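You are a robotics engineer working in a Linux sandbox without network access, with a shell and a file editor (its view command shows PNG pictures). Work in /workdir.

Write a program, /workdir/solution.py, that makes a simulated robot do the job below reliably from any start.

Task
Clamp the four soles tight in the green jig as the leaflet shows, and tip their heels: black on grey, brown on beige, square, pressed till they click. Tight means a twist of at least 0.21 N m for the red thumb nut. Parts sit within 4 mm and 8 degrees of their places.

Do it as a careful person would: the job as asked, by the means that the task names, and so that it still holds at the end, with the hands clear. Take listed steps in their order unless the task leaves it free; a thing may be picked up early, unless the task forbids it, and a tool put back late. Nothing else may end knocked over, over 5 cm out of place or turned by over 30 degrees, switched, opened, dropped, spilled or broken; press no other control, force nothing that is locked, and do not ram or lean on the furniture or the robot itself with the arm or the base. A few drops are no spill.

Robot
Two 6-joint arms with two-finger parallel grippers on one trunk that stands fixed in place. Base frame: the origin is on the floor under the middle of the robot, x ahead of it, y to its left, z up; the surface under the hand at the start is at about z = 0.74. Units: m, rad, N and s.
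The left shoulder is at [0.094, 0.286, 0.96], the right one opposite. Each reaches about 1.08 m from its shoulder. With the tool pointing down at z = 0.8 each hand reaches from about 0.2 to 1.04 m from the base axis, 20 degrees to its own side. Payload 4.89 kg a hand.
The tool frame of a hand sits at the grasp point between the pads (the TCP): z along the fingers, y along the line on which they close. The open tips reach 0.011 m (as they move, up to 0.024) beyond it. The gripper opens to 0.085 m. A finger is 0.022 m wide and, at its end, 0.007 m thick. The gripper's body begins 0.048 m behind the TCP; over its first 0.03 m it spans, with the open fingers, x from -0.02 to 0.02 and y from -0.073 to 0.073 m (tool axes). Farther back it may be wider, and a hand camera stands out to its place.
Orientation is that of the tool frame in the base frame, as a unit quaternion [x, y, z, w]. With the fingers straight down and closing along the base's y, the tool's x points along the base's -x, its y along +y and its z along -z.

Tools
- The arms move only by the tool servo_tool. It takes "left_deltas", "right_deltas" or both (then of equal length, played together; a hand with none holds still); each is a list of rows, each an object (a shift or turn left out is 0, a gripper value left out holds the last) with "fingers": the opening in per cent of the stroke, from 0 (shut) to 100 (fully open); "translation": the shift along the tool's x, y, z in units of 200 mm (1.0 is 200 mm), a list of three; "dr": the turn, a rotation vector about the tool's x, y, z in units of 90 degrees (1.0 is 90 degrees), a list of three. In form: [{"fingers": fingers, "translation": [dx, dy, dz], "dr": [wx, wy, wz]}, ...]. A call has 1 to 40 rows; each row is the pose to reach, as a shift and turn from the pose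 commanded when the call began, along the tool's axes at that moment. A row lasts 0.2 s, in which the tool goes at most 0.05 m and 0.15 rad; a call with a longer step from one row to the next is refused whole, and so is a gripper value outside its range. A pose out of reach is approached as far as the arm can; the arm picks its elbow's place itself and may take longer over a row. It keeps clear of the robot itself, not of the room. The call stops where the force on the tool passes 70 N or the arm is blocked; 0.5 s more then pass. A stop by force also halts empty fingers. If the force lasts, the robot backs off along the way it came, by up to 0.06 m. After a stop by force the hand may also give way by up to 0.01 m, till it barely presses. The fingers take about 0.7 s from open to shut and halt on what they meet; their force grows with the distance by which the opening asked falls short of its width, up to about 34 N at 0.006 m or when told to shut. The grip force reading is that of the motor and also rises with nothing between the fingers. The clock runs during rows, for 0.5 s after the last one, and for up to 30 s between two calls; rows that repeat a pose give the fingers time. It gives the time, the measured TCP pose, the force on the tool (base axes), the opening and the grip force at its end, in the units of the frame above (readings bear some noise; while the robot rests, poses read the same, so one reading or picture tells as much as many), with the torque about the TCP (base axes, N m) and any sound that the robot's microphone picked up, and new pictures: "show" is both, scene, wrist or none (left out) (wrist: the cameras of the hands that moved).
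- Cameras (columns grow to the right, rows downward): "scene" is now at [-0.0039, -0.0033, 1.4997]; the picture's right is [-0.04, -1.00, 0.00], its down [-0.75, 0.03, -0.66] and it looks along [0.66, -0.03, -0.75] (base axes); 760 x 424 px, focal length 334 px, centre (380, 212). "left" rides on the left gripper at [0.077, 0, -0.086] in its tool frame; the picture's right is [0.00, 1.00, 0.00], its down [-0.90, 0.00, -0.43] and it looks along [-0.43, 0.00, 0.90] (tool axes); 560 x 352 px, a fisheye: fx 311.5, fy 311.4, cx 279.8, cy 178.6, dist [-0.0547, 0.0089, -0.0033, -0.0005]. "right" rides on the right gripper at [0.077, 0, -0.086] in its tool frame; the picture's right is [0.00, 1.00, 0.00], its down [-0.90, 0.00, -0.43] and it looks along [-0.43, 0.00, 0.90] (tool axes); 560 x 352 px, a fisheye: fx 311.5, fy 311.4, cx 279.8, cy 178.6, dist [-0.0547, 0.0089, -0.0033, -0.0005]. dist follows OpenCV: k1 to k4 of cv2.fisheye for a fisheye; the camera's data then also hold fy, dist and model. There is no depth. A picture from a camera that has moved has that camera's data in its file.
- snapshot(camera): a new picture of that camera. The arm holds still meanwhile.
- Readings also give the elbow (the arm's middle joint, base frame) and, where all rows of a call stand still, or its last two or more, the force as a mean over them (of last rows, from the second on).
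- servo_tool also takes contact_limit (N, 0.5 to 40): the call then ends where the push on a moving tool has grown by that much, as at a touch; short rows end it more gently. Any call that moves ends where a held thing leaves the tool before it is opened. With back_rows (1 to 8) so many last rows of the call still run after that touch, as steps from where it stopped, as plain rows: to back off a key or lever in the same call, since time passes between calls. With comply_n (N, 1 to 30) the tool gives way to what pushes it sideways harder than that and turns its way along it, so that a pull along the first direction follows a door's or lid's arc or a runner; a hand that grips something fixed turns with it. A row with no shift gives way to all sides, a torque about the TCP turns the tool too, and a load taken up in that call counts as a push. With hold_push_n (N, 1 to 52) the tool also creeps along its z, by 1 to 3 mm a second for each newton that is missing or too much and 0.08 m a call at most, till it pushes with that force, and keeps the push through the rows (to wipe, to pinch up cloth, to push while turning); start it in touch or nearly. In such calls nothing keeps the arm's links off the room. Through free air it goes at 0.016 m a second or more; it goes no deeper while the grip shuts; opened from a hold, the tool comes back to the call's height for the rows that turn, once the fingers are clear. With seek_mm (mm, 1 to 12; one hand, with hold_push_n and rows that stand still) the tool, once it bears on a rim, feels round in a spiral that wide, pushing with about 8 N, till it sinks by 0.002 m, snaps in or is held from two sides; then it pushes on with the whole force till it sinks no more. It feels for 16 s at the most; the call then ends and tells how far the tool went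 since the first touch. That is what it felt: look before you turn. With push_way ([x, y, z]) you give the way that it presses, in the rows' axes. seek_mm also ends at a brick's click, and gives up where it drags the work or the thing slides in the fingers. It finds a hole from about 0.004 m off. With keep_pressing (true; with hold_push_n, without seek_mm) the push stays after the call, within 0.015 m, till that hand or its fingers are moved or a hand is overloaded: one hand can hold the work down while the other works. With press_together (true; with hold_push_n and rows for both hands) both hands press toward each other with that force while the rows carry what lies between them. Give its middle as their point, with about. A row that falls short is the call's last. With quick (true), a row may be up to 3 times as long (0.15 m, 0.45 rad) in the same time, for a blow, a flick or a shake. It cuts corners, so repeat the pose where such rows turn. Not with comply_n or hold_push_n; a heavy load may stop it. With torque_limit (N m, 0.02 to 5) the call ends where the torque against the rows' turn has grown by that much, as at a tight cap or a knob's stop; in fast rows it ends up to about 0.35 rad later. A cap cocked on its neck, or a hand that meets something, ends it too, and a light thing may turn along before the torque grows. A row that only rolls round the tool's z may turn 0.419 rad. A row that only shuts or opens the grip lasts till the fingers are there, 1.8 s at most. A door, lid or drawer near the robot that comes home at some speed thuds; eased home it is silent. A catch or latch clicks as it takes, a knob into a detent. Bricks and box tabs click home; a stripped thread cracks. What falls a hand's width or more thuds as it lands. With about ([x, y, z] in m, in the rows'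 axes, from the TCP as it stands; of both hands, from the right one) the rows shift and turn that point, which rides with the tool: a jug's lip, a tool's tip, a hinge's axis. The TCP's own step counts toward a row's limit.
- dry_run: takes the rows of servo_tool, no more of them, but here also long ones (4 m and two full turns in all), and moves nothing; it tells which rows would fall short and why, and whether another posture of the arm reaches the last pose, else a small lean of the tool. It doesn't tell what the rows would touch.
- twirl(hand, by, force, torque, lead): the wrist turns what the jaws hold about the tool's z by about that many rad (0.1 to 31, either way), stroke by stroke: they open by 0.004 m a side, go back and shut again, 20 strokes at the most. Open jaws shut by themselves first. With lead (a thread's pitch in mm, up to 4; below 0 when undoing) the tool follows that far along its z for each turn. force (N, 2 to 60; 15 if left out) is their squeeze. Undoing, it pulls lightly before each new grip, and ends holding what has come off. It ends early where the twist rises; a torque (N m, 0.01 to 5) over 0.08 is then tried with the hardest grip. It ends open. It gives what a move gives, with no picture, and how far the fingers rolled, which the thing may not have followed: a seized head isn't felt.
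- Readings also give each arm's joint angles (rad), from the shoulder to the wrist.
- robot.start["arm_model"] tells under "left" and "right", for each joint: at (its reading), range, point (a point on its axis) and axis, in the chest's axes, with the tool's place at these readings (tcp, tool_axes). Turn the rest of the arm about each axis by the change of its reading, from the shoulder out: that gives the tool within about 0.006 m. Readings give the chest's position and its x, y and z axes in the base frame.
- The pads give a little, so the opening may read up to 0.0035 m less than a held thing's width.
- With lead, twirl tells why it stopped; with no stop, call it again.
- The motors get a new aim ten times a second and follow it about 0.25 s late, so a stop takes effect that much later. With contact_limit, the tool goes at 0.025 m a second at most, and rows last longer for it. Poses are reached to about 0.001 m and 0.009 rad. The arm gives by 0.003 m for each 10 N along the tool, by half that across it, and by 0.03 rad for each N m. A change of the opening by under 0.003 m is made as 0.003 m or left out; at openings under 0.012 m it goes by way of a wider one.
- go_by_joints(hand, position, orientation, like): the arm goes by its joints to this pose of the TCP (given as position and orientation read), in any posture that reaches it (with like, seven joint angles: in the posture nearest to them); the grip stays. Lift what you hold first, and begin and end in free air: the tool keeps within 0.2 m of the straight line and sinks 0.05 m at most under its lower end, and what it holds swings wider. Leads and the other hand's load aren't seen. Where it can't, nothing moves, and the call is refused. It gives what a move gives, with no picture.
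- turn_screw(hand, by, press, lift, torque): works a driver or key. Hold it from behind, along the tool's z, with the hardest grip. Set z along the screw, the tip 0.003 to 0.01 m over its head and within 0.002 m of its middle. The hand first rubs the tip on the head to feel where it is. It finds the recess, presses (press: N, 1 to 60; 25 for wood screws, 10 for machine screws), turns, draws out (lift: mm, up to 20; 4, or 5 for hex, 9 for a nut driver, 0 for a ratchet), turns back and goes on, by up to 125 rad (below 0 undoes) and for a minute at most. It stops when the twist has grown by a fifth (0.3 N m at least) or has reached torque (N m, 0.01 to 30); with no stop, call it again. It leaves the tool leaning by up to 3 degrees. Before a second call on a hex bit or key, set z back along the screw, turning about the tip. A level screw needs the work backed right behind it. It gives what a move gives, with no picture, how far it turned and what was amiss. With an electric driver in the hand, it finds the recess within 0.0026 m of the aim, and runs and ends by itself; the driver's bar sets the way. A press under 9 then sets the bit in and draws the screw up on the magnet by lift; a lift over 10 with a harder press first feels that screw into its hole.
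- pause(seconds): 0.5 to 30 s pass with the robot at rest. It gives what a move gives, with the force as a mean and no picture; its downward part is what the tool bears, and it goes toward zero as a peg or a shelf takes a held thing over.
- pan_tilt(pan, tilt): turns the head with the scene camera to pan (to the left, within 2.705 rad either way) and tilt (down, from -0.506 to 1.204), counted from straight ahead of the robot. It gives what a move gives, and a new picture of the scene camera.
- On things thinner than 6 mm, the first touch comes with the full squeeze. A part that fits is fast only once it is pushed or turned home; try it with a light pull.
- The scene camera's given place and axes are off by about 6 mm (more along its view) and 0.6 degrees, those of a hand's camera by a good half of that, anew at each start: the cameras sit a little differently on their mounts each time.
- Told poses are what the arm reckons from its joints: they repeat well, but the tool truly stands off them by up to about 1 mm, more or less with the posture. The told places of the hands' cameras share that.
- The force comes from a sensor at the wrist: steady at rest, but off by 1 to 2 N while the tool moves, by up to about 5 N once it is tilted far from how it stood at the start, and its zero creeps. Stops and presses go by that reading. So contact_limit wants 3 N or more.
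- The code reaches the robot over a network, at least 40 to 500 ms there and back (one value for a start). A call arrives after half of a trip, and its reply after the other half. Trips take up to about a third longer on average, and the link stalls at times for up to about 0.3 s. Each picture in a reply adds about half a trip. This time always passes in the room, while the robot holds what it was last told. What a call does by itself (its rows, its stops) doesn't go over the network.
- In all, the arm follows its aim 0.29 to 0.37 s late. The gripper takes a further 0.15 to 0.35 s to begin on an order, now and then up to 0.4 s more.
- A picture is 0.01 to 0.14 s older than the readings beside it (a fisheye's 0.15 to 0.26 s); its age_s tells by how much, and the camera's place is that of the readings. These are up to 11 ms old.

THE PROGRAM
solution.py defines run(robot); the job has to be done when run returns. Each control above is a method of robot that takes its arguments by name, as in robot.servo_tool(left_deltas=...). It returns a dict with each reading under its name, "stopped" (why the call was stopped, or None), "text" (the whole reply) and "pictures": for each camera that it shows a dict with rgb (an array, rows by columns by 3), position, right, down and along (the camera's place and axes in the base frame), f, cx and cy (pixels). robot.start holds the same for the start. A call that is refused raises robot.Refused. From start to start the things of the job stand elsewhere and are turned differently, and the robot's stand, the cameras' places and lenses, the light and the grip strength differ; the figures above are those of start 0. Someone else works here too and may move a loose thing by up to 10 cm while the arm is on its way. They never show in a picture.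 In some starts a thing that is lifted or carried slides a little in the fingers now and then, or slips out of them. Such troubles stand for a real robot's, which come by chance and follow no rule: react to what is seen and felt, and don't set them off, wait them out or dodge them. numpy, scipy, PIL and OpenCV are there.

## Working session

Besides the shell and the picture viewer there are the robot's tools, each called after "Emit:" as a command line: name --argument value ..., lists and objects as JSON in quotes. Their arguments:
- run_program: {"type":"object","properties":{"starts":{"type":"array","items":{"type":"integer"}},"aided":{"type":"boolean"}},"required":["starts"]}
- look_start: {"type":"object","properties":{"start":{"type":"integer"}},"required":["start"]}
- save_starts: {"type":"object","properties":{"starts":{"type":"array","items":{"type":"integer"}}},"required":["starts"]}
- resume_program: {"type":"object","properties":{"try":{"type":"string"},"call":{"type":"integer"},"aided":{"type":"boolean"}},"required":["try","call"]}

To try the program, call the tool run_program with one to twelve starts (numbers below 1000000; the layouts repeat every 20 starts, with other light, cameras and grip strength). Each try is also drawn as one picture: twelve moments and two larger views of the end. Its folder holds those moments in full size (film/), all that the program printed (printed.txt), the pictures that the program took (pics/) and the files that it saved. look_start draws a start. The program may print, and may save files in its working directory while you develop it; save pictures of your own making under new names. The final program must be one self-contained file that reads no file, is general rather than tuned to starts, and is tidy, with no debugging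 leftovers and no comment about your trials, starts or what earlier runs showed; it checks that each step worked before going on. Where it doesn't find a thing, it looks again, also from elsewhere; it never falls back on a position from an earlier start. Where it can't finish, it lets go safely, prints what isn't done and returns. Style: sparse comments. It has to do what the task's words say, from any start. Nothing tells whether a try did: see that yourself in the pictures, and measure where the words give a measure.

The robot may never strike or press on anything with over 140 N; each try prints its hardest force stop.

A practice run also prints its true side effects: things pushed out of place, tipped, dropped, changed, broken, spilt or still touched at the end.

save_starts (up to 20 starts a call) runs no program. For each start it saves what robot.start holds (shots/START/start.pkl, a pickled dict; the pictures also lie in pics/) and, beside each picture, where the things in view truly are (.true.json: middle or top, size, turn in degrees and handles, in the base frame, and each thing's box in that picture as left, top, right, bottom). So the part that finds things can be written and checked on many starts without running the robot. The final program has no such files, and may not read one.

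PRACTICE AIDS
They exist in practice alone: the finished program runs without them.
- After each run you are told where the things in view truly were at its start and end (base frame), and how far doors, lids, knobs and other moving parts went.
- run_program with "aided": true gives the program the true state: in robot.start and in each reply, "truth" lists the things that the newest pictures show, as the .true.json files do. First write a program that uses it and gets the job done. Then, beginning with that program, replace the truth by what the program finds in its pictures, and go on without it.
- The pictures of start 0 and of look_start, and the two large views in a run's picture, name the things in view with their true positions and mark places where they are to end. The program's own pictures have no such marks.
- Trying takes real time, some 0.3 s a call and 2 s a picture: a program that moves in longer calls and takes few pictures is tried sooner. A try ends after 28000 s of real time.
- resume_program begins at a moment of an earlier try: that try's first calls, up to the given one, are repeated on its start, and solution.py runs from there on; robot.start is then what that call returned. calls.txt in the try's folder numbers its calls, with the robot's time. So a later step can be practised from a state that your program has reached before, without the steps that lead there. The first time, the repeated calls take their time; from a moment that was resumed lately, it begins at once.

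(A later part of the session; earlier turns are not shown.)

Emit:
run_program --starts '[602,604,607,611,613,617,619,668]' --aided true

```text
start 602: the program ran to its end; ended at 620 s after 176 calls; force stops 0; side effects: none; picture: runs/071_start602/film.png
truly, at the start (base frame, m): left grey sandal sole middle [0.649, 0.11, 0.763], turned 180.0 degrees; right grey sandal sole middle [0.549, -0.376, 0.764], turned 171.0 degrees; left beige sandal sole middle [0.504, 0.226, 0.763], turned -173.0 degrees; right beige sandal sole middle [0.547, -0.537, 0.763], turned 18.0 degrees; clamp bar middle [0.795, -0.135, 0.747], turned -91.0 degrees; red thumb nut middle [0.841, 0.164, 0.749], turned -71.0 degrees; red thumb nut middle [0.959, 0.165, 0.749], turned 54.0 degrees; black peg tip middle [0.865, -0.461, 0.748], turned 152.0 degrees; black peg tip middle [0.727, -0.275, 0.76], turned 26.0 degrees; brown peg tip middle [0.641, -0.12, 0.76], turned 159.0 degrees; brown peg tip middle [0.671, -0.264, 0.76], turned -8.0 degrees; water coupling middle [0.645, 0.375, 0.772], turned 90.0 degrees; seat core middle [0.55, 0.375, 0.748], turned -90.0 degrees; tip holder middle [0.805, -0.465, 0.753], turned -90.0 degrees; copper sprue bush middle [0.7, 0.375, 0.762], turned -90.0 degrees; drilled holder middle [0.705, 0.375, 0.753], turned -90.0 degrees
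truly, at the end (base frame, m): left grey sandal sole middle [0.618, -0.007, 0.775], turned 180.0 degrees; right grey sandal sole middle [0.619, -0.104, 0.775], turned -180.0 degrees; left beige sandal sole middle [0.618, -0.197, 0.775], turned -180.0 degrees; right beige sandal sole middle [0.619, -0.293, 0.775], turned 180.0 degrees; clamp bar middle [0.795, -0.135, 0.747], turned -91.0 degrees; red thumb nut middle [0.841, 0.164, 0.749], turned -71.0 degrees; red thumb nut middle [0.959, 0.165, 0.749], turned 54.0 degrees; black peg tip middle [0.865, -0.461, 0.748], turned 152.0 degrees; black peg tip middle [0.356, 0.0, 0.748], turned 30.0 degrees; brown peg tip middle [0.357, -0.1, 0.749], turned -180.0 degrees; brown peg tip middle [0.356, 0.1, 0.749], turned -90.0 degrees; core pin middle [0.53, 0.615, 0.758], turned -90.0 degrees; brass thumb nut middle [0.53, 0.54, 0.749], turned 90.0 degrees; cavity block middle [0.55, 0.452, 0.766], turned -90.0 degrees; seat core middle [0.55, 0.375, 0.748], turned -90.0 degrees; cavity block middle [0.65, 0.452, 0.766], turned 90.0 degrees
Trying to move the brown tip aside: the brown tip wasn't caught.
The soles are clamped and the heels are tipped.

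start 604: the program ran to its end; ended at 703 s after 241 calls; force stops 0; side effects: none; picture: runs/071_start604/film.png
truly, at the start (base frame, m): left grey sandal sole middle [0.658, 0.316, 0.763], turned 174.0 degrees; right grey sandal sole middle [0.741, -0.207, 0.763], turned -180.0 degrees; left beige sandal sole middle [0.628, 0.44, 0.763], turned 175.0 degrees; right beige sandal sole middle [0.743, -0.31, 0.763], turned -179.0 degrees; clamp bar middle [0.912, 0.047, 0.747], turned -90.0 degrees; red thumb nut middle [0.881, 0.323, 0.749], turned -95.0 degrees; red thumb nut middle [0.942, 0.388, 0.749], turned -87.0 degrees; black peg tip middle [0.869, 0.044, 0.748], turned -61.0 degrees; black peg tip middle [0.933, -0.381, 0.748], turned -28.0 degrees; brown peg tip middle [0.887, -0.026, 0.748], turned 65.0 degrees; brown peg tip middle [0.668, -0.393, 0.748], turned 117.0 degrees; tip holder middle [0.905, -0.265, 0.753], turned -90.0 degrees; water coupling middle [0.745, 0.575, 0.772], turned 90.0 degrees; seat core middle [0.65, 0.575, 0.748], turned -90.0 degrees; copper sprue bush middle [0.8, 0.575, 0.762], turned -90.0 degrees; guide pillar middle [0.865, 0.575, 0.792], turned -90.0 degrees
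truly, at the end (base frame, m): left grey sandal sole middle [0.718, 0.194, 0.775], turned 180.0 degrees; right grey sandal sole middle [0.718, 0.097, 0.775], turned -180.0 degrees; left beige sandal sole middle [0.718, 0.004, 0.775], turned -180.0 degrees; right beige sandal sole middle [0.718, -0.094, 0.775], turned 180.0 degrees; clamp bar middle [0.912, 0.047, 0.747], turned -90.0 degrees; red thumb nut middle [0.881, 0.323, 0.749], turned -95.0 degrees; red thumb nut middle [0.942, 0.388, 0.749], turned -87.0 degrees; black peg tip middle [0.457, 0.0, 0.749], turned -90.0 degrees; black peg tip middle [0.933, -0.381, 0.748], turned -28.0 degrees; brown peg tip middle [0.456, -0.101, 0.749], turned 91.0 degrees; brown peg tip middle [0.668, -0.393, 0.748], turned 117.0 degrees; cavity block middle [0.65, 0.652, 0.766], turned -90.0 degrees; seat core middle [0.65, 0.575, 0.748], turned -90.0 degrees; brass thumb nut middle [0.63, 0.74, 0.749], turned 90.0 degrees; water coupling middle [0.745, 0.575, 0.772], turned 90.0 degrees; cavity block middle [0.75, 0.652, 0.766], turned 90.0 degrees
The soles are clamped and the heels are tipped.

start 607: the program ran to its end; ended at 646 s after 230 calls; force stops 0; side effects: none; picture: runs/071_start607/film.png
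truly, at the start (base frame, m): left grey sandal sole middle [0.618, 0.213, 0.763], turned -178.0 degrees; right grey sandal sole middle [0.618, -0.313, 0.763], turned 179.0 degrees; left beige sandal sole middle [0.592, 0.342, 0.763], turned 172.0 degrees; right beige sandal sole middle [0.608, -0.422, 0.763], turned 178.0 degrees; clamp bar middle [0.802, -0.06, 0.747], turned -92.0 degrees; red thumb nut middle [0.786, 0.229, 0.749], turned -131.0 degrees; red thumb nut middle [0.83, 0.3, 0.749], turned -76.0 degrees; black peg tip middle [0.791, -0.25, 0.748], turned 117.0 degrees; black peg tip middle [0.719, -0.104, 0.76], turned -144.0 degrees; brown peg tip middle [0.776, -0.511, 0.748], turned -64.0 degrees; brown peg tip middle [0.848, -0.286, 0.748], turned 42.0 degrees; water coupling middle [0.645, 0.475, 0.772], turned 90.0 degrees; copper sprue bush middle [0.7, 0.475, 0.762], turned -90.0 degrees; guide pillar middle [0.765, 0.475, 0.792], turned -90.0 degrees; seat core middle [0.55, 0.475, 0.748], turned -90.0 degrees; drilled holder middle [0.705, 0.475, 0.753], turned -90.0 degrees
truly, at the end (base frame, m): left grey sandal sole middle [0.618, 0.094, 0.775], turned 180.0 degrees; right grey sandal sole middle [0.619, -0.004, 0.775], turned 180.0 degrees; left beige sandal sole middle [0.619, -0.096, 0.775], turned 180.0 degrees; right beige sandal sole middle [0.619, -0.194, 0.775], turned 179.0 degrees; clamp bar middle [0.802, -0.06, 0.747], turned -92.0 degrees; red thumb nut middle [0.786, 0.229, 0.749], turned -131.0 degrees; red thumb nut middle [0.83, 0.3, 0.749], turned -76.0 degrees; black peg tip middle [0.356, -0.1, 0.748], turned 120.0 degrees; black peg tip middle [0.356, 0.0, 0.748], turned 180.0 degrees; brown peg tip middle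 [0.776, -0.511, 0.748], turned -64.0 degrees; brown peg tip middle [0.848, -0.286, 0.748], turned 42.0 degrees; cavity block middle [0.55, 0.552, 0.766], turned -90.0 degrees; brass thumb nut middle [0.53, 0.64, 0.749], turned 90.0 degrees; core pin middle [0.53, 0.715, 0.758], turned -90.0 degrees; seat core middle [0.55, 0.475, 0.748], turned -90.0 degrees; cavity block middle [0.65, 0.552, 0.766], turned 90.0 degrees
The soles are clamped and the heels are tipped.

start 611: the program ran to its end; ended at 674 s after 239 calls; force stops 0; side effects: none; picture: runs/071_start611/film.png
truly, at the start (base frame, m): left grey sandal sole middle [0.701, 0.365, 0.763], turned -179.0 degrees; right grey sandal sole middle [0.696, -0.164, 0.763], turned 179.0 degrees; left beige sandal sole middle [0.74, 0.508, 0.763], turned 1.0 degrees; right beige sandal sole middle [0.718, -0.268, 0.763], turned -179.0 degrees; clamp bar middle [0.902, 0.132, 0.747], turned -92.0 degrees; red thumb nut middle [0.902, 0.4, 0.749], turned 18.0 degrees; red thumb nut middle [0.899, 0.341, 0.749], turned 84.0 degrees; black peg tip middle [0.91, 0.098, 0.762], turned 8.0 degrees; black peg tip middle [0.987, -0.242, 0.748], turned -3.0 degrees; brown peg tip middle [0.846, 0.061, 0.76], turned -127.0 degrees; brown peg tip middle [0.749, -0.344, 0.748], turned -119.0 degrees; water coupling middle [0.745, 0.625, 0.772], turned 90.0 degrees; copper sprue bush middle [0.8, 0.625, 0.762], turned -90.0 degrees; seat core middle [0.65, 0.625, 0.748], turned -90.0 degrees; guide pillar middle [0.865, 0.625, 0.792], turned -90.0 degrees; drilled holder middle [0.805, 0.625, 0.753], turned -90.0 degrees
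truly, at the end (base frame, m): left grey sandal sole middle [0.719, 0.244, 0.775], turned 180.0 degrees; right grey sandal sole middle [0.718, 0.146, 0.775], turned 180.0 degrees; left beige sandal sole middle [0.719, 0.054, 0.775], turned 180.0 degrees; right beige sandal sole middle [0.719, -0.044, 0.775], turned 179.0 degrees; clamp bar middle [0.902, 0.132, 0.747], turned -92.0 degrees; red thumb nut middle [0.902, 0.4, 0.749], turned 18.0 degrees; red thumb nut middle [0.899, 0.341, 0.749], turned 84.0 degrees; black peg tip middle [0.463, 0.007, 0.745], turned 2.0 degrees; brown peg tip middle [0.458, 0.1, 0.749], turned -90.0 degrees; brown peg tip middle [0.749, -0.344, 0.748], turned -119.0 degrees; seat core middle [0.65, 0.625, 0.748], turned -90.0 degrees; cavity block middle [0.65, 0.702, 0.766], turned -90.0 degrees; brass thumb nut middle [0.63, 0.79, 0.749], turned 90.0 degrees; cavity block middle [0.75, 0.702, 0.766], turned 90.0 degrees; core pin middle [0.63, 0.865, 0.758], turned -90.0 degrees; copper sprue bush middle [0.8, 0.625, 0.762], turned -90.0 degrees
The soles are clamped and the heels are tipped.

start 613: the program ran to its end; ended at 598 s after 189 calls; force stops 0; side effects: none; picture: runs/071_start613/film.png
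truly, at the start (base frame, m): left grey sandal sole middle [0.613, 0.339, 0.763], turned 178.0 degrees; right grey sandal sole middle [0.608, -0.207, 0.763], turned 177.0 degrees; left beige sandal sole middle [0.698, 0.463, 0.763], turned 5.0 degrees; right beige sandal sole middle [0.632, -0.351, 0.763], turned -5.0 degrees; clamp bar middle [0.851, 0.032, 0.747], turned -90.0 degrees; red thumb nut middle [0.888, 0.412, 0.749], turned 134.0 degrees; red thumb nut middle [0.884, 0.353, 0.749], turned 95.0 degrees; black peg tip middle [0.831, -0.37, 0.748], turned 59.0 degrees; black peg tip middle [0.84, -0.059, 0.762], turned 136.0 degrees; brown peg tip middle [0.931, -0.196, 0.76], turned -25.0 degrees; brown peg tip middle [0.881, -0.287, 0.748], turned -85.0 degrees; seat core middle [0.6, 0.575, 0.748], turned -90.0 degrees; water coupling middle [0.695, 0.575, 0.772], turned 90.0 degrees; cavity block middle [0.6, 0.652, 0.766], turned -90.0 degrees; tip holder middle [0.919, -0.268, 0.753], turned -102.0 degrees; copper sprue bush middle [0.75, 0.575, 0.762], turned -90.0 degrees
truly, at the end (base frame, m): left grey sandal sole middle [0.669, 0.194, 0.775], turned 179.0 degrees; right grey sandal sole middle [0.669, 0.096, 0.775], turned 180.0 degrees; left beige sandal sole middle [0.669, 0.004, 0.775], turned -180.0 degrees; right beige sandal sole middle [0.668, -0.093, 0.775], turned -180.0 degrees; clamp bar middle [0.851, 0.032, 0.747], turned -90.0 degrees; red thumb nut middle [0.888, 0.412, 0.749], turned 134.0 degrees; red thumb nut middle [0.884, 0.353, 0.749], turned 95.0 degrees; black peg tip middle [0.831, -0.37, 0.748], turned 59.0 degrees; black peg tip middle [0.411, -0.001, 0.746], turned 177.0 degrees; brown peg tip middle [0.931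, -0.196, 0.76], turned -25.0 degrees; brown peg tip middle [0.881, -0.287, 0.748], turned -85.0 degrees; cavity block middle [0.6, 0.652, 0.766], turned -90.0 degrees; seat core middle [0.6, 0.575, 0.748], turned -90.0 degrees; brass thumb nut middle [0.58, 0.74, 0.749], turned 90.0 degrees; water coupling middle [0.695, 0.575, 0.772], turned 90.0 degrees; core pin middle [0.58, 0.815, 0.758], turned -90.0 degrees
Trying to move the black tip aside: the black tip slipped out.
Trying to put the left beige sole in its place: the left beige sole slipped out.
The soles are clamped and the heels are tipped.

start 617: the program ran to its end; ended at 707 s after 234 calls; force stops 0; side effects: none; picture: runs/071_start617/film.png
truly, at the start (base frame, m): left grey sandal sole middle [0.62, 0.319, 0.763], turned 179.0 degrees; right grey sandal sole middle [0.607, -0.212, 0.763], turned 179.0 degrees; left beige sandal sole middle [0.575, 0.447, 0.763], turned 176.0 degrees; right beige sandal sole middle [0.557, -0.347, 0.763], turned 179.0 degrees; clamp bar middle [0.801, 0.074, 0.747], turned -87.0 degrees; red thumb nut middle [0.782, 0.396, 0.749], turned 11.0 degrees; red thumb nut middle [0.892, 0.467, 0.749], turned -102.0 degrees; black peg tip middle [0.861, -0.394, 0.748], turned -47.0 degrees; black peg tip middle [0.854, -0.289, 0.748], turned 4.0 degrees; brown peg tip middle [0.81, -0.036, 0.762], turned -19.0 degrees; brown peg tip middle [0.599, 0.015, 0.76], turned 132.0 degrees; seat core middle [0.55, 0.575, 0.748], turned -90.0 degrees; water coupling middle [0.645, 0.575, 0.772], turned 90.0 degrees; cavity block middle [0.55, 0.652, 0.766], turned -90.0 degrees; copper sprue bush middle [0.7, 0.575, 0.762], turned -90.0 degrees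; drilled holder middle [0.705, 0.575, 0.753], turned -90.0 degrees
truly, at the end (base frame, m): left grey sandal sole middle [0.619, 0.194, 0.775], turned 179.0 degrees; right grey sandal sole middle [0.618, 0.096, 0.775], turned 180.0 degrees; left beige sandal sole middle [0.619, 0.004, 0.775], turned 179.0 degrees; right beige sandal sole middle [0.619, -0.093, 0.775], turned -180.0 degrees; clamp bar middle [0.801, 0.074, 0.747], turned -87.0 degrees; red thumb nut middle [0.782, 0.396, 0.749], turned 11.0 degrees; red thumb nut middle [0.892, 0.467, 0.749], turned -102.0 degrees; black peg tip middle [0.861, -0.394, 0.748], turned -47.0 degrees; brown peg tip middle [0.357, -0.1, 0.748], turned 0.0 degrees; brown peg tip middle [0.356, 0.0, 0.749], turned 90.0 degrees; cavity block middle [0.55, 0.652, 0.766], turned -90.0 degrees; seat core middle [0.55, 0.575, 0.748], turned -90.0 degrees; brass thumb nut middle [0.53, 0.74, 0.749], turned 90.0 degrees; water coupling middle [0.645, 0.575, 0.772], turned 90.0 degrees; cavity block middle [0.65, 0.652, 0.766], turned 90.0 degrees; core pin middle [0.53, 0.815, 0.758], turned -90.0 degrees
Trying to put the right beige sole in its place: the right beige sole wasn't caught.
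The soles are clamped and the heels are tipped.

start 619: the program ran to its end; ended at 687 s after 255 calls; force stops 0; side effects: none; picture: runs/071_start619/film.png
truly, at the start (base frame, m): left grey sandal sole middle [0.668, 0.213, 0.763], turned -178.0 degrees; right grey sandal sole middle [0.633, -0.314, 0.763], turned 179.0 degrees; left beige sandal sole middle [0.578, 0.355, 0.763], turned -178.0 degrees; right beige sandal sole middle [0.583, -0.442, 0.763], turned -172.0 degrees; clamp bar middle [0.845, -0.008, 0.747], turned -92.0 degrees; red thumb nut middle [0.76, 0.353, 0.749], turned 29.0 degrees; red thumb nut middle [0.898, 0.248, 0.749], turned 128.0 degrees; black peg tip middle [0.732, -0.046, 0.76], turned -151.0 degrees; black peg tip middle [0.811, -0.496, 0.76], turned -62.0 degrees; brown peg tip middle [0.807, -0.341, 0.748], turned -147.0 degrees; brown peg tip middle [0.78, -0.147, 0.76], turned 60.0 degrees; water coupling middle [0.695, 0.475, 0.772], turned 90.0 degrees; seat core middle [0.6, 0.475, 0.748], turned -90.0 degrees; copper sprue bush middle [0.75, 0.475, 0.762], turned -90.0 degrees; drilled holder middle [0.755, 0.475, 0.753], turned -90.0 degrees; guide pillar middle [0.815, 0.475, 0.792], turned -90.0 degrees
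truly, at the end (base frame, m): left grey sandal sole middle [0.668, 0.094, 0.775], turned -180.0 degrees; right grey sandal sole middle [0.669, -0.005, 0.775], turned -180.0 degrees; left beige sandal sole middle [0.668, -0.097, 0.775], turned 180.0 degrees; right beige sandal sole middle [0.669, -0.195, 0.775], turned -180.0 degrees; clamp bar middle [0.845, -0.008, 0.747], turned -92.0 degrees; red thumb nut middle [0.76, 0.353, 0.749], turned 29.0 degrees; red thumb nut middle [0.898, 0.248, 0.749], turned 128.0 degrees; black peg tip middle [0.406, 0.0, 0.748], turned -180.0 degrees; black peg tip middle [0.811, -0.496, 0.76], turned -62.0 degrees; brown peg tip middle [0.807, -0.341, 0.748], turned -147.0 degrees; brown peg tip middle [0.407, -0.1, 0.748], turned 90.0 degrees; brass thumb nut middle [0.58, 0.64, 0.749], turned 90.0 degrees; cavity block middle [0.6, 0.552, 0.766], turned -90.0 degrees; core pin middle [0.58, 0.715, 0.758], turned -90.0 degrees; seat core middle [0.6, 0.475, 0.748], turned -90.0 degrees; cavity block middle [0.7, 0.552, 0.766], turned 90.0 degrees
The soles are clamped and the heels are tipped.

start 668: the program ran to its end; ended at 744 s after 218 calls; force stops 0; side effects: none; picture: runs/071_start668/film.png
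truly, at the start (base frame, m): left grey sandal sole middle [0.536, 0.297, 0.763], turned 7.0 degrees; right grey sandal sole middle [0.639, -0.209, 0.763], turned 0.0 degrees; left beige sandal sole middle [0.661, 0.464, 0.763], turned -169.0 degrees; right beige sandal sole middle [0.681, -0.325, 0.763], turned 172.0 degrees; clamp bar middle [0.844, 0.056, 0.747], turned -88.0 degrees; red thumb nut middle [0.942, 0.451, 0.749], turned -72.0 degrees; red thumb nut middle [1.001, 0.358, 0.749], turned -81.0 degrees; black peg tip middle [0.924, -0.307, 0.748], turned 146.0 degrees; black peg tip middle [0.815, -0.15, 0.748], turned 43.0 degrees; brown peg tip middle [0.921, -0.356, 0.748], turned 92.0 degrees; brown peg tip middle [0.881, -0.347, 0.748], turned -136.0 degrees; seat core middle [0.6, 0.575, 0.748], turned -90.0 degrees; water coupling middle [0.695, 0.575, 0.772], turned 90.0 degrees; cavity block middle [0.6, 0.652, 0.766], turned -90.0 degrees; copper sprue bush middle [0.75, 0.575, 0.762], turned -90.0 degrees; drilled holder middle [0.755, 0.575, 0.753], turned -90.0 degrees
truly, at the end (base frame, m): left grey sandal sole middle [0.669, 0.194, 0.775], turned -180.0 degrees; right grey sandal sole middle [0.667, 0.096, 0.775], turned 180.0 degrees; left beige sandal sole middle [0.667, 0.003, 0.779], turned -178.0 degrees; right beige sandal sole middle [0.668, -0.094, 0.775], turned 180.0 degrees; clamp bar middle [0.844, 0.056, 0.747], turned -88.0 degrees; red thumb nut middle [0.942, 0.451, 0.749], turned -72.0 degrees; black peg tip middle [0.924, -0.307, 0.748], turned 146.0 degrees; black peg tip middle [0.407, 0.0, 0.749], turned 90.0 degrees; brown peg tip middle [0.921, -0.356, 0.748], turned 92.0 degrees; brown peg tip middle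 [0.881, -0.347, 0.748], turned -136.0 degrees; cavity block middle [0.6, 0.652, 0.766], turned -90.0 degrees; seat core middle [0.6, 0.575, 0.748], turned -90.0 degrees; brass thumb nut middle [0.58, 0.74, 0.749], turned 90.0 degrees; water coupling middle [0.695, 0.575, 0.772], turned 90.0 degrees; core pin middle [0.58, 0.815, 0.758], turned -90.0 degrees; cavity block middle [0.7, 0.652, 0.766], turned 90.0 degrees
Trying to put the left grey sole in its place: the fingers met something above the left grey sole.
Trying to put the left grey sole in its place: a place is out of reach.
The soles are clamped and the heels are tipped.
```

```bash
cd /workdir && for d in runs/071_start*; do echo "== $d"; grep -h "INJECT\|DRAG\|!! Try\|saw .*sole.*seat" $d/log.txt | sed -e 's/Trying to //; s/  */ /g; s/\[ /[/g; s/ \]/]/g' | sed -e 's/q[01]\.[0-9]* \[[^]]*\] yaw [-0-9]* //; s/moved [0-9.]* //; s/TRUE.*//' | cut -c1-110; done
```

```text
== runs/071_start602
[59 245s] !! move the brown tip aside: the brown tip wasn't caught.
[88 355s] INJECT left grey sole [-2.2 -4.8] -0.7 deg
[98 379s] saw left grey sole tilt 0.2 seat [-0.9 -0.8 -0.2] -0.1 
[106 407s] INJECT right grey sole [6. -0.8] 0.7 deg
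[116 437s] saw right grey sole tilt 2.8 seat [5.9 -1. 6.] 0.5 
[116 437s] DRAG right grey sole right [0.6432 -0.1055 0.7991] [0. 0. 0.] [-0.0069 0.0012 -0.]
[126 460s] saw right grey sole tilt 0.1 seat [1.1 -0.9 -0.] 0.2 
[135 489s] INJECT left beige sole [1.4 -1.9] -0.6 deg
[147 523s] saw left beige sole tilt 0.1 seat [-0.7 -0.5 -0.1] 0.0 
[157 562s] INJECT right beige sole [3.7 2.2] -2.8 deg
[167 593s] saw right beige sole tilt 2.8 seat [4.3 1.3 5.8] -0.2 
[167 593s] DRAG right beige sole right [0.6416 -0.2934 0.799] [0. 0. 0.] [-0.0053 -0.0016 -0.]
[175 615s] saw right beige sole tilt 0.2 seat [0.7 1.1 -0.1] -0.1 
== runs/071_start604
[69 287s] INJECT left grey sole [-0.2 -2.3] -2.6 deg
[79 308s] saw left grey sole tilt 0.4 seat [0.2 -0.1 -0.3] -0.4 
[86 332s] INJECT right grey sole [-2.6 -3.9] 1.5 deg
[97 360s] saw right grey sole tilt 2.8 seat [-3.1 -4.4 5.8] 0.8 
[97 360s] DRAG right grey sole left [0.7356 0.0919 0.7971] [0. 0. 0.] [0.0036 0.0052 -0.]
[109 391s] saw right grey sole tilt 1.6 seat [-0.4 -0.9 4.4] 1.7 
[111 398s] saw right grey sole tilt 1.7 seat [-0.6 -0.9 4.5] 1.7 
[125 426s] saw right grey sole tilt 0.3 seat [-0.5 0.1 -0.4] 0.3 
[133 446s] INJECT left beige sole [-5.8 -2.3] 1.4 deg
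[146 477s] saw left beige sole tilt 2.7 seat [-5.3 -2.3 5.8] 1.3 
[146 477s] DRAG left beige sole left [0.7333 0.003 0.7971] [0. 0. 0.] [0.0063 0.0027 -0.]
[157 499s] saw left beige sole tilt 2.6 seat [-5. -2.2 5.8] 1.4 
[157 499s] DRAG left beige sole left [0.7337 0.003 0.7971] [0. 0. 0.] [0.0059 0.0027 -0.]
[165 518s] saw left beige sole tilt 1.0 seat [-1.7 -0.1 4.1] 2.5 
[167 524s] saw left beige sole tilt 1.3 seat [-1.8 0. 4.2] 2.5 
[181 554s] saw left beige sole tilt 0.2 seat [-0.9 0.1 -0.4] 0.1 
[188 578s] INJECT right beige sole [-2.2 -2.9] 1.7 deg
[198 601s] saw right beige sole tilt 2.6 seat [-4.5 -5.5 5.8] 1.6 
[198 601s] DRAG right beige sole right [0.7344 -0.0989 0.7971] [0. 0. 0.] [0.0052 0.0063 -0.]
[209 624s] saw right beige sole tilt 2.5 seat [-4. -5.4 5.7] 1.6 
[209 624s] DRAG right beige sole right [0.7349 -0.0988 0.7971] [0. 0. 0.] [0.0046 0.0062 -0.]
[217 642s] saw right beige sole tilt 2.6 seat [-3.7 -5.1 5.8] 1.8 
[217 642s] DRAG right beige sole right [0.7353 -0.0985 0.7971] [0. 0. 0.] [0.0043 0.006 -0.]
[225 661s] saw right beige sole tilt 2.4 seat [-3.2 -5.2 5.5] 1.8 
[227 668s] saw right beige sole tilt 2.7 seat [-3.3 -5.2 5.7] 1.7 
[240 697s] saw right beige sole tilt 0.1 seat [-0.6 -0.1 -0.2] -0.4 
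== runs/071_start607
[57 231s] INJECT left grey sole [-1.1 -3.1] -2.4 deg
[68 254s] saw left grey sole tilt 0.1 seat [-0.4 0.1 -0.1] -0.2 
[75 278s] INJECT right grey sole [-6.1 -1.7] -3.0 deg
[87 308s] saw right grey sole tilt 2.6 seat [-7.9 0.8 5.8] -1.9 
[87 308s] DRAG right grey sole right [0.6304 -0.0043 0.7971] [0. 0. 0.] [0.0089 -0.0009 -0.]
[96 328s] saw right grey sole tilt 2.5 seat [-9. 0.7 5.8] -1.9 
[96 328s] DRAG right grey sole right [0.6292 -0.0044 0.7972] [0. 0. 0.] [0.01 -0.0008 -0.]
[104 347s] saw right grey sole tilt 2.5 seat [-10.4 0.7 5.5] -1.7 
[104 347s] DRAG right grey sole right [0.6279 -0.0044 0.7968] [0. 0. 0.] [0.0114 -0.0007 -0.]
[115 369s] saw right grey sole tilt 2.5 seat [-12.1 0.5 5.5] -1.6 
[117 376s] saw right grey sole tilt 2.6 seat [-12. 0.5 5.7] -1.6 
[133 408s] saw right grey sole tilt 0.1 seat [1.1 -0.6 -0.3] -0.0 
[140 431s] INJECT left beige sole [-5.3 1.7] -2.4 deg
[152 463s] saw left beige sole tilt 2.5 seat [-5.9 3.5 5.8] -1.5 
[152 463s] DRAG left beige sole right [0.632 -0.0928 0.7972] [0. 0. 0.] [0.0068 -0.004 -0.]
[162 492s] saw left beige sole tilt 2.4 seat [-6. 3.8 5.5] -1.6 
[162 492s] DRAG left beige sole right [0.6322 -0.0926 0.7969] [0. 0. 0.] [0.0068 -0.0043 -0.]
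[172 514s] saw left beige sole tilt 2.4 seat [-6.6 4.2 5.4] -1.7 
[172 514s] DRAG left beige sole right [0.6316 -0.0922 0.7968] [0. 0. 0.] [0.0074 -0.0048 -0.]
[181 534s] saw left beige sole tilt 2.3 seat [-7. 4.7 5.3] -1.9 
[183 541s] saw left beige sole tilt 2.4 seat [-6.9 4.6 5.3] -1.9 
[200 575s] saw left beige sole tilt 0.0 seat [1.1 0.4 -0.2] -0.3 
[206 593s] INJECT right beige sole [5.3 -2.5] -1.9 deg
[218 618s] saw right beige sole tilt 3.0 seat [5.5 -0.9 5.7] -1.2 
[218 618s] DRAG right beige sole right [0.6419 -0.1958 0.799] [0. 0. 0.] [-0.0065 0.0011 -0.]
[229 641s] saw right beige sole tilt 0.2 seat [1.2 0.2 -0.3] -0.5 
== runs/071_start611
[56 230s] INJECT left grey sole [-5.9 -3.7] -2.6 deg
[68 253s] saw left grey sole tilt 2.6 seat [-7.6 -0.8 5.6] -0.9 
[68 253s] DRAG left grey sole left [0.7308 0.2436 0.7969] [0. 0. 0.] [0.0086 0.0009 -0.]
[79 277s] saw left grey sole tilt 2.6 seat [-8.5 -0.8 5.7] -1.1 
[79 277s] DRAG left grey sole left [0.7299 0.2435 0.797] [0. 0. 0.] [0.0095 0.001 -0.]
[89 299s] saw left grey sole tilt 2.5 seat [-9.6 -0.7 5.5] -1.2 
[89 299s] DRAG left grey sole left [0.7288 0.2436 0.7968] [0. 0. 0.] [0.0106 0.0008 -0.]
[98 321s] saw left grey sole tilt 2.3 seat [-11.1 -0.1 5.3] -1.3 
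[100 327s] saw left grey sole tilt 2.5 seat [-11.2 -0.3 5.4] -1.3 
[111 352s] saw left grey sole tilt 0.0 seat [1.2 0.7 -0.4] -0.4 
[121 379s] INJECT right grey sole [1.5 -3.1] -3.3 deg
[132 408s] saw right grey sole tilt 0.1 seat [-0.2 -0.1 -0.4] -0.1 
[141 436s] INJECT left beige sole [-8. -0.2] 2.0 deg
[154 473s] saw left beige sole tilt 2.4 seat [-11.2 -2.1 5.3] 3.0 
[154 473s] DRAG left beige sole left [0.7275 0.0536 0.7967] [0. 0. 0.] [0.0122 0.0023 -0.]
[163 492s] saw left beige sole tilt 3.9 seat [-13.1 -3.5 5.4] 2.4 
[163 492s] DRAG left beige sole left [0.725 0.0501 0.7969] [0. 0. 0.] [0.014 0.0038 -0.]
[174 515s] saw left beige sole tilt 4.7 seat [-14. -3.6 5.2] 2.2 
[176 523s] saw left beige sole tilt 2.4 seat [-13.7 -1.5 5.4] 2.9 
[176 523s] DRAG left beige sole left [0.725 0.0542 0.7968] [0. 0. 0.] [0.0147 0.0017 -0.]
[185 543s] saw left beige sole tilt 4.6 seat [-14.7 -3.4 5.1] 2.2 
[187 550s] saw left beige sole tilt 2.3 seat [-15. -1.4 4.9] 2.9 
[189 557s] saw left beige sole tilt 2.4 seat [-15.1 -1.4 5.] 2.9 
[200 582s] saw left beige sole tilt 0.2 seat [0.6 0.3 -0.3] -0.5 
[207 605s] INJECT right beige sole [6.9 -0.3] -2.2 deg
[217 627s] saw right beige sole tilt 3.2 seat [7.6 -0.5 5.8] -1.6 
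[217 627s] DRAG right beige sole right [0.745 -0.0449 0.799] [0. 0. 0.] [-0.0086 0.0005 -0.]
[228 649s] saw right beige sole tilt 3.1 seat [4.3 -0.6 5.8] -1.3 
[228 649s] DRAG right beige sole right [0.7418 -0.0449 0.799] [0. 0. 0.] [-0.0053 0.0007 -0.]
[238 668s] saw right beige sole tilt 0.1 seat [0.7 -0.2 -0.] -0.5 
== runs/071_start613
[34 164s] !! move the black tip aside: the black tip slipped out.
[58 237s] INJECT left grey sole [-0.9 -0.1] -2.1 deg
[69 260s] saw left grey sole tilt 0.0 seat [0.9 0.3 0.1] -0.6 
[76 279s] INJECT right grey sole [-0.3 -3.3] 3.4 deg
[87 309s] saw right grey sole tilt 2.3 seat [0.4 -5.1 5.3] 4.3 
[87 309s] DRAG right grey sole left [0.6883 0.0915 0.7968] [0. 0. 0.] [-0.0005 0.0061 -0.]
[97 331s] saw right grey sole tilt 2.3 seat [0. -3.3 5.1] 3.0 
[97 331s] DRAG right grey sole left [0.688 0.0929 0.7965] [0. 0. 0.] [-0. 0.0043 -0.]
[106 351s] saw right grey sole tilt 2.2 seat [0. -2.8 5.1] 2.7 
[106 351s] DRAG right grey sole left [0.6879 0.0932 0.7966] [0. 0. 0.] [-0. 0.0038 -0.]
[117 374s] saw right grey sole tilt 2.1 seat [-0.4 -2.1 4.9] 2.4 
[119 381s] saw right grey sole tilt 2.3 seat [-0.2 -2.2 4.9] 2.4 
[135 415s] saw right grey sole tilt 0.0 seat [0.3 -0.1 0.1] -0.2 
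[140 436s] INJECT left beige sole [5.5 4.] -2.6 deg
[147 463s] !! put the left beige sole in its place: the left beige sole slipped out.
[149 472s] saw left grey sole tilt 0.4 seat [0.8 0.3 -0.] -0.5 
[151 478s] saw right grey sole tilt 0.5 seat [0.2 -0.1 0.2] -0.1 
[169 535s] saw left beige sole tilt 0.0 seat [0.1 -0.1 -0.] 0.4 
[177 560s] INJECT right beige sole [-5.7 3.] -1.3 deg
[188 592s] saw right beige sole tilt 0.2 seat [-0.9 0.9 -0.1] 0.1 
== runs/071_start617
[60 243s] INJECT left grey sole [1.5 -0.6] -3.3 deg
[69 265s] saw left grey sole tilt 0.2 seat [0.8 0.1 0.] -0.6 
[76 289s] INJECT right grey sole [-7.8 4.7] -2.9 deg
[87 320s] saw right grey sole tilt 2.6 seat [-7.1 5.9 5.7] -2.8 
[87 320s] DRAG right grey sole left [0.6307 0.1007 0.7971] [0. 0. 0.] [0.0079 -0.0065 -0.]
[96 348s] saw right grey sole tilt 2.9 seat [-5.9 5. 6.] -3.0 
[96 348s] DRAG right grey sole left [0.6319 0.0995 0.7972] [0. 0. 0.] [0.0066 -0.0056 -0.]
[104 368s] saw right grey sole tilt 2.5 seat [-3.2 4.3 5.1] -3.2 
[104 368s] DRAG right grey sole left [0.6349 0.099 0.7965] [0. 0. 0.] [0.0038 -0.0051 -0.]
[115 392s] saw right grey sole tilt 1.2 seat [-1.7 1.4 4.2] -4.1 
[117 399s] saw right grey sole tilt 1.1 seat [-1.8 1.5 4.2] -4.1 
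[132 433s] saw right grey sole tilt 0.1 seat [-0.4 -0.3 -0.4] -0.1 
[140 455s] INJECT left beige sole [3. -0.8] -2.4 deg
[153 490s] saw left beige sole tilt 0.2 seat [1.1 0. -0.4] -0.6 
[163 521s] !! put the right beige sole in its place: the right beige sole wasn't caught.
[177 567s] INJECT right beige sole [-6.5 -3.] -0.1 deg
[187 592s] saw right beige sole tilt 2.6 seat [-6.9 -3.4 6.] 0.0 
[187 592s] DRAG right beige sole right [0.6315 -0.0976 0.7973] [0. 0. 0.] [0.0077 0.0039 -0.]
[196 614s] saw right beige sole tilt 2.4 seat [-7.1 -3.6 5.5] 0.1 
[196 614s] DRAG right beige sole right [0.6313 -0.0978 0.7969] [0. 0. 0.] [0.0079 0.0041 -0.]
[207 639s] saw right beige sole tilt 2.3 seat [-7.7 -4.2 5.3] 0.3 
[207 639s] DRAG right beige sole right [0.6306 -0.0983 0.7968] [0. 0. 0.] [0.0086 0.0047 -0.]
[218 664s] saw right beige sole tilt 2.2 seat [-8.6 -4.7 5.3] 0.5 
[220 671s] saw right beige sole tilt 2.3 seat [-8.6 -4.8 5.4] 0.5 
[233 701s] saw right beige sole tilt 0.4 seat [0.5 0.1 -0.3] 0.3 
== runs/071_start619
[63 238s] INJECT left grey sole [1.1 3.8] -3.1 deg
[75 260s] saw left grey sole tilt 2.2 seat [0.2 5. 4.9] -3.2 
[75 260s] DRAG left grey sole left [0.6888 0.0979 0.7964] [0. 0. 0.] [-0.0002 -0.006 -0.]
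[83 278s] saw left grey sole tilt 1.8 seat [0.7 3.5 4.7] -3.0 
[83 278s] DRAG left grey sole left [0.6892 0.0965 0.7963] [0. 0. 0.] [-0.0009 -0.0045 -0.]
[92 298s] saw left grey sole tilt 1.8 seat [0. 3.2 4.8] -2.7 
[92 298s] DRAG left grey sole left [0.6885 0.0962 0.7964] [0. 0. 0.] [-0. -0.0042 -0.]
[103 320s] saw left grey sole tilt 1.8 seat [0.2 2.7 4.6] -2.4 
[105 327s] saw left grey sole tilt 1.9 seat [0.3 2.6 4.6] -2.5 
[121 359s] saw left grey sole tilt 0.4 seat [0.3 0. -0.3] 0.3 
[135 406s] INJECT right grey sole [6.7 -2.4] 0.5 deg
[145 432s] saw right grey sole tilt 3.2 seat [6.9 -2.3 5.6] 0.7 
[145 432s] DRAG right grey sole right [0.6946 -0.0064 0.7989] [0. 0. 0.] [-0.0079 0.0026 -0.]
[156 454s] saw right grey sole tilt 0.3 seat [0.9 -0.8 -0.5] 0.2 
[165 479s] INJECT left beige sole [-5.9 -2.2] 2.2 deg
[176 508s] saw left beige sole tilt 2.5 seat [-6.5 -2.9 6.] 2.5 
[176 508s] DRAG left beige sole right [0.6823 -0.098 0.7973] [0. 0. 0.] [0.0074 0.0033 -0.]
[188 538s] saw left beige sole tilt 2.5 seat [-6. -2.9 5.6] 2.5 
[188 538s] DRAG left beige sole right [0.6832 -0.0977 0.797] [0. 0. 0.] [0.0069 0.0033 -0.]
[199 560s] saw left beige sole tilt 2.5 seat [-5.2 -2.7 5.7] 2.6 
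[199 560s] DRAG left beige sole right [0.684 -0.0976 0.797] [0. 0. 0.] [0.0061 0.0032 -0.]
[210 582s] saw left beige sole tilt 2.4 seat [-4.8 -2.8 5.6] 2.6 
[212 589s] saw left beige sole tilt 2.5 seat [-4.9 -2.6 5.8] 2.7 
[226 619s] saw left beige sole tilt 0.2 seat [-0.4 -0.6 -0.3] -0.1 
[234 638s] INJECT right beige sole [3.9 -3.2] -0.3 deg
[243 660s] saw right beige sole tilt 3.3 seat [3.5 -2.5 5.6] -0.2 
[243 660s] DRAG right beige sole right [0.6913 -0.197 0.7989] [0. 0. 0.] [-0.0043 0.0031 -0.]
[254 682s] saw right beige sole tilt 0.3 seat [0.4 -1. -0.3] 0.2 
== runs/071_start668
[44 198s] !! put the left grey sole in its place: the fingers met something above the left grey sole.
[62 277s] INJECT left grey sole [-4.3 -1.8] -2.6 deg
[62 277s] !! put the left grey sole in its place: a place is out of reach.
[83 346s] saw left grey sole tilt 0.2 seat [0.6 0.1 -0.2] 0.3 
[90 372s] INJECT right grey sole [-2.5 -1.7] -2.3 deg
[100 405s] saw right grey sole tilt 0.2 seat [-0.8 -0.1 -0.4] -0.3 
[110 434s] INJECT left beige sole [-6.1 -1.1] 1.9 deg
[121 467s] saw left beige sole tilt 2.6 seat [-5.6 -2. 5.9] 2.3 
[121 467s] DRAG left beige sole left [0.6835 0.0031 0.7972] [0. 0. 0.] [0.0065 0.0024 -0.]
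[129 488s] saw left beige sole tilt 2.5 seat [-4.8 -1.9 5.9] 2.3 
[129 488s] DRAG left beige sole left [0.6843 0.0032 0.7973] [0. 0. 0.] [0.0057 0.0023 -0.]
[140 513s] saw left beige sole tilt 1.5 seat [-2.5 -1.1 4.4] 2.9 
[140 513s] DRAG left beige sole left [0.6863 0.0043 0.7961] [0. 0. 0.] [0.0034 0.0015 -0.]
[148 533s] saw left beige sole tilt 1.0 seat [-1.9 -0.1 4.] 3.2 
[150 541s] saw left beige sole tilt 0.8 seat [-2. -0.3 3.8] 3.2 
[157 566s] INJECT right beige sole [-6.9 -3.2] -2.5 deg
[167 592s] saw right beige sole tilt 2.7 seat [-8.1 -0.9 5.7] -1.1 
[167 592s] DRAG right beige sole right [0.6811 -0.0956 0.797] [0. 0. 0.] [0.0091 0.001 -0.]
[178 616s] saw right beige sole tilt 2.3 seat [-9.8 -0.7 5.4] -0.8 
[178 616s] DRAG right beige sole right [0.6792 -0.0953 0.7969] [0. 0. 0.] [0.0108 0.0008 -0.]
[186 637s] saw right beige sole tilt 2.4 seat [-11.7 -0.8 5.3] -0.6 
[186 637s] DRAG right beige sole right [0.6774 -0.0954 0.7967] [0. 0. 0.] [0.0127 0.0009 -0.]
[195 660s] saw right beige sole tilt 3.0 seat [-13.3 -3.3 3.5] -2.5 
[197 668s] saw right beige sole tilt 1.1 seat [-11.9 0.9 7.5] 0.8 
[202 693s] saw right beige sole tilt 2.1 seat [-13.1 -0.8 5.8] -0.5 
[204 704s] saw right beige sole tilt 2.4 seat [-12.9 -0.7 5.4] -0.5 
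[217 737s] saw right beige sole tilt 0.2 seat [-0.7 -0.2 -0.3] -0.1 
```

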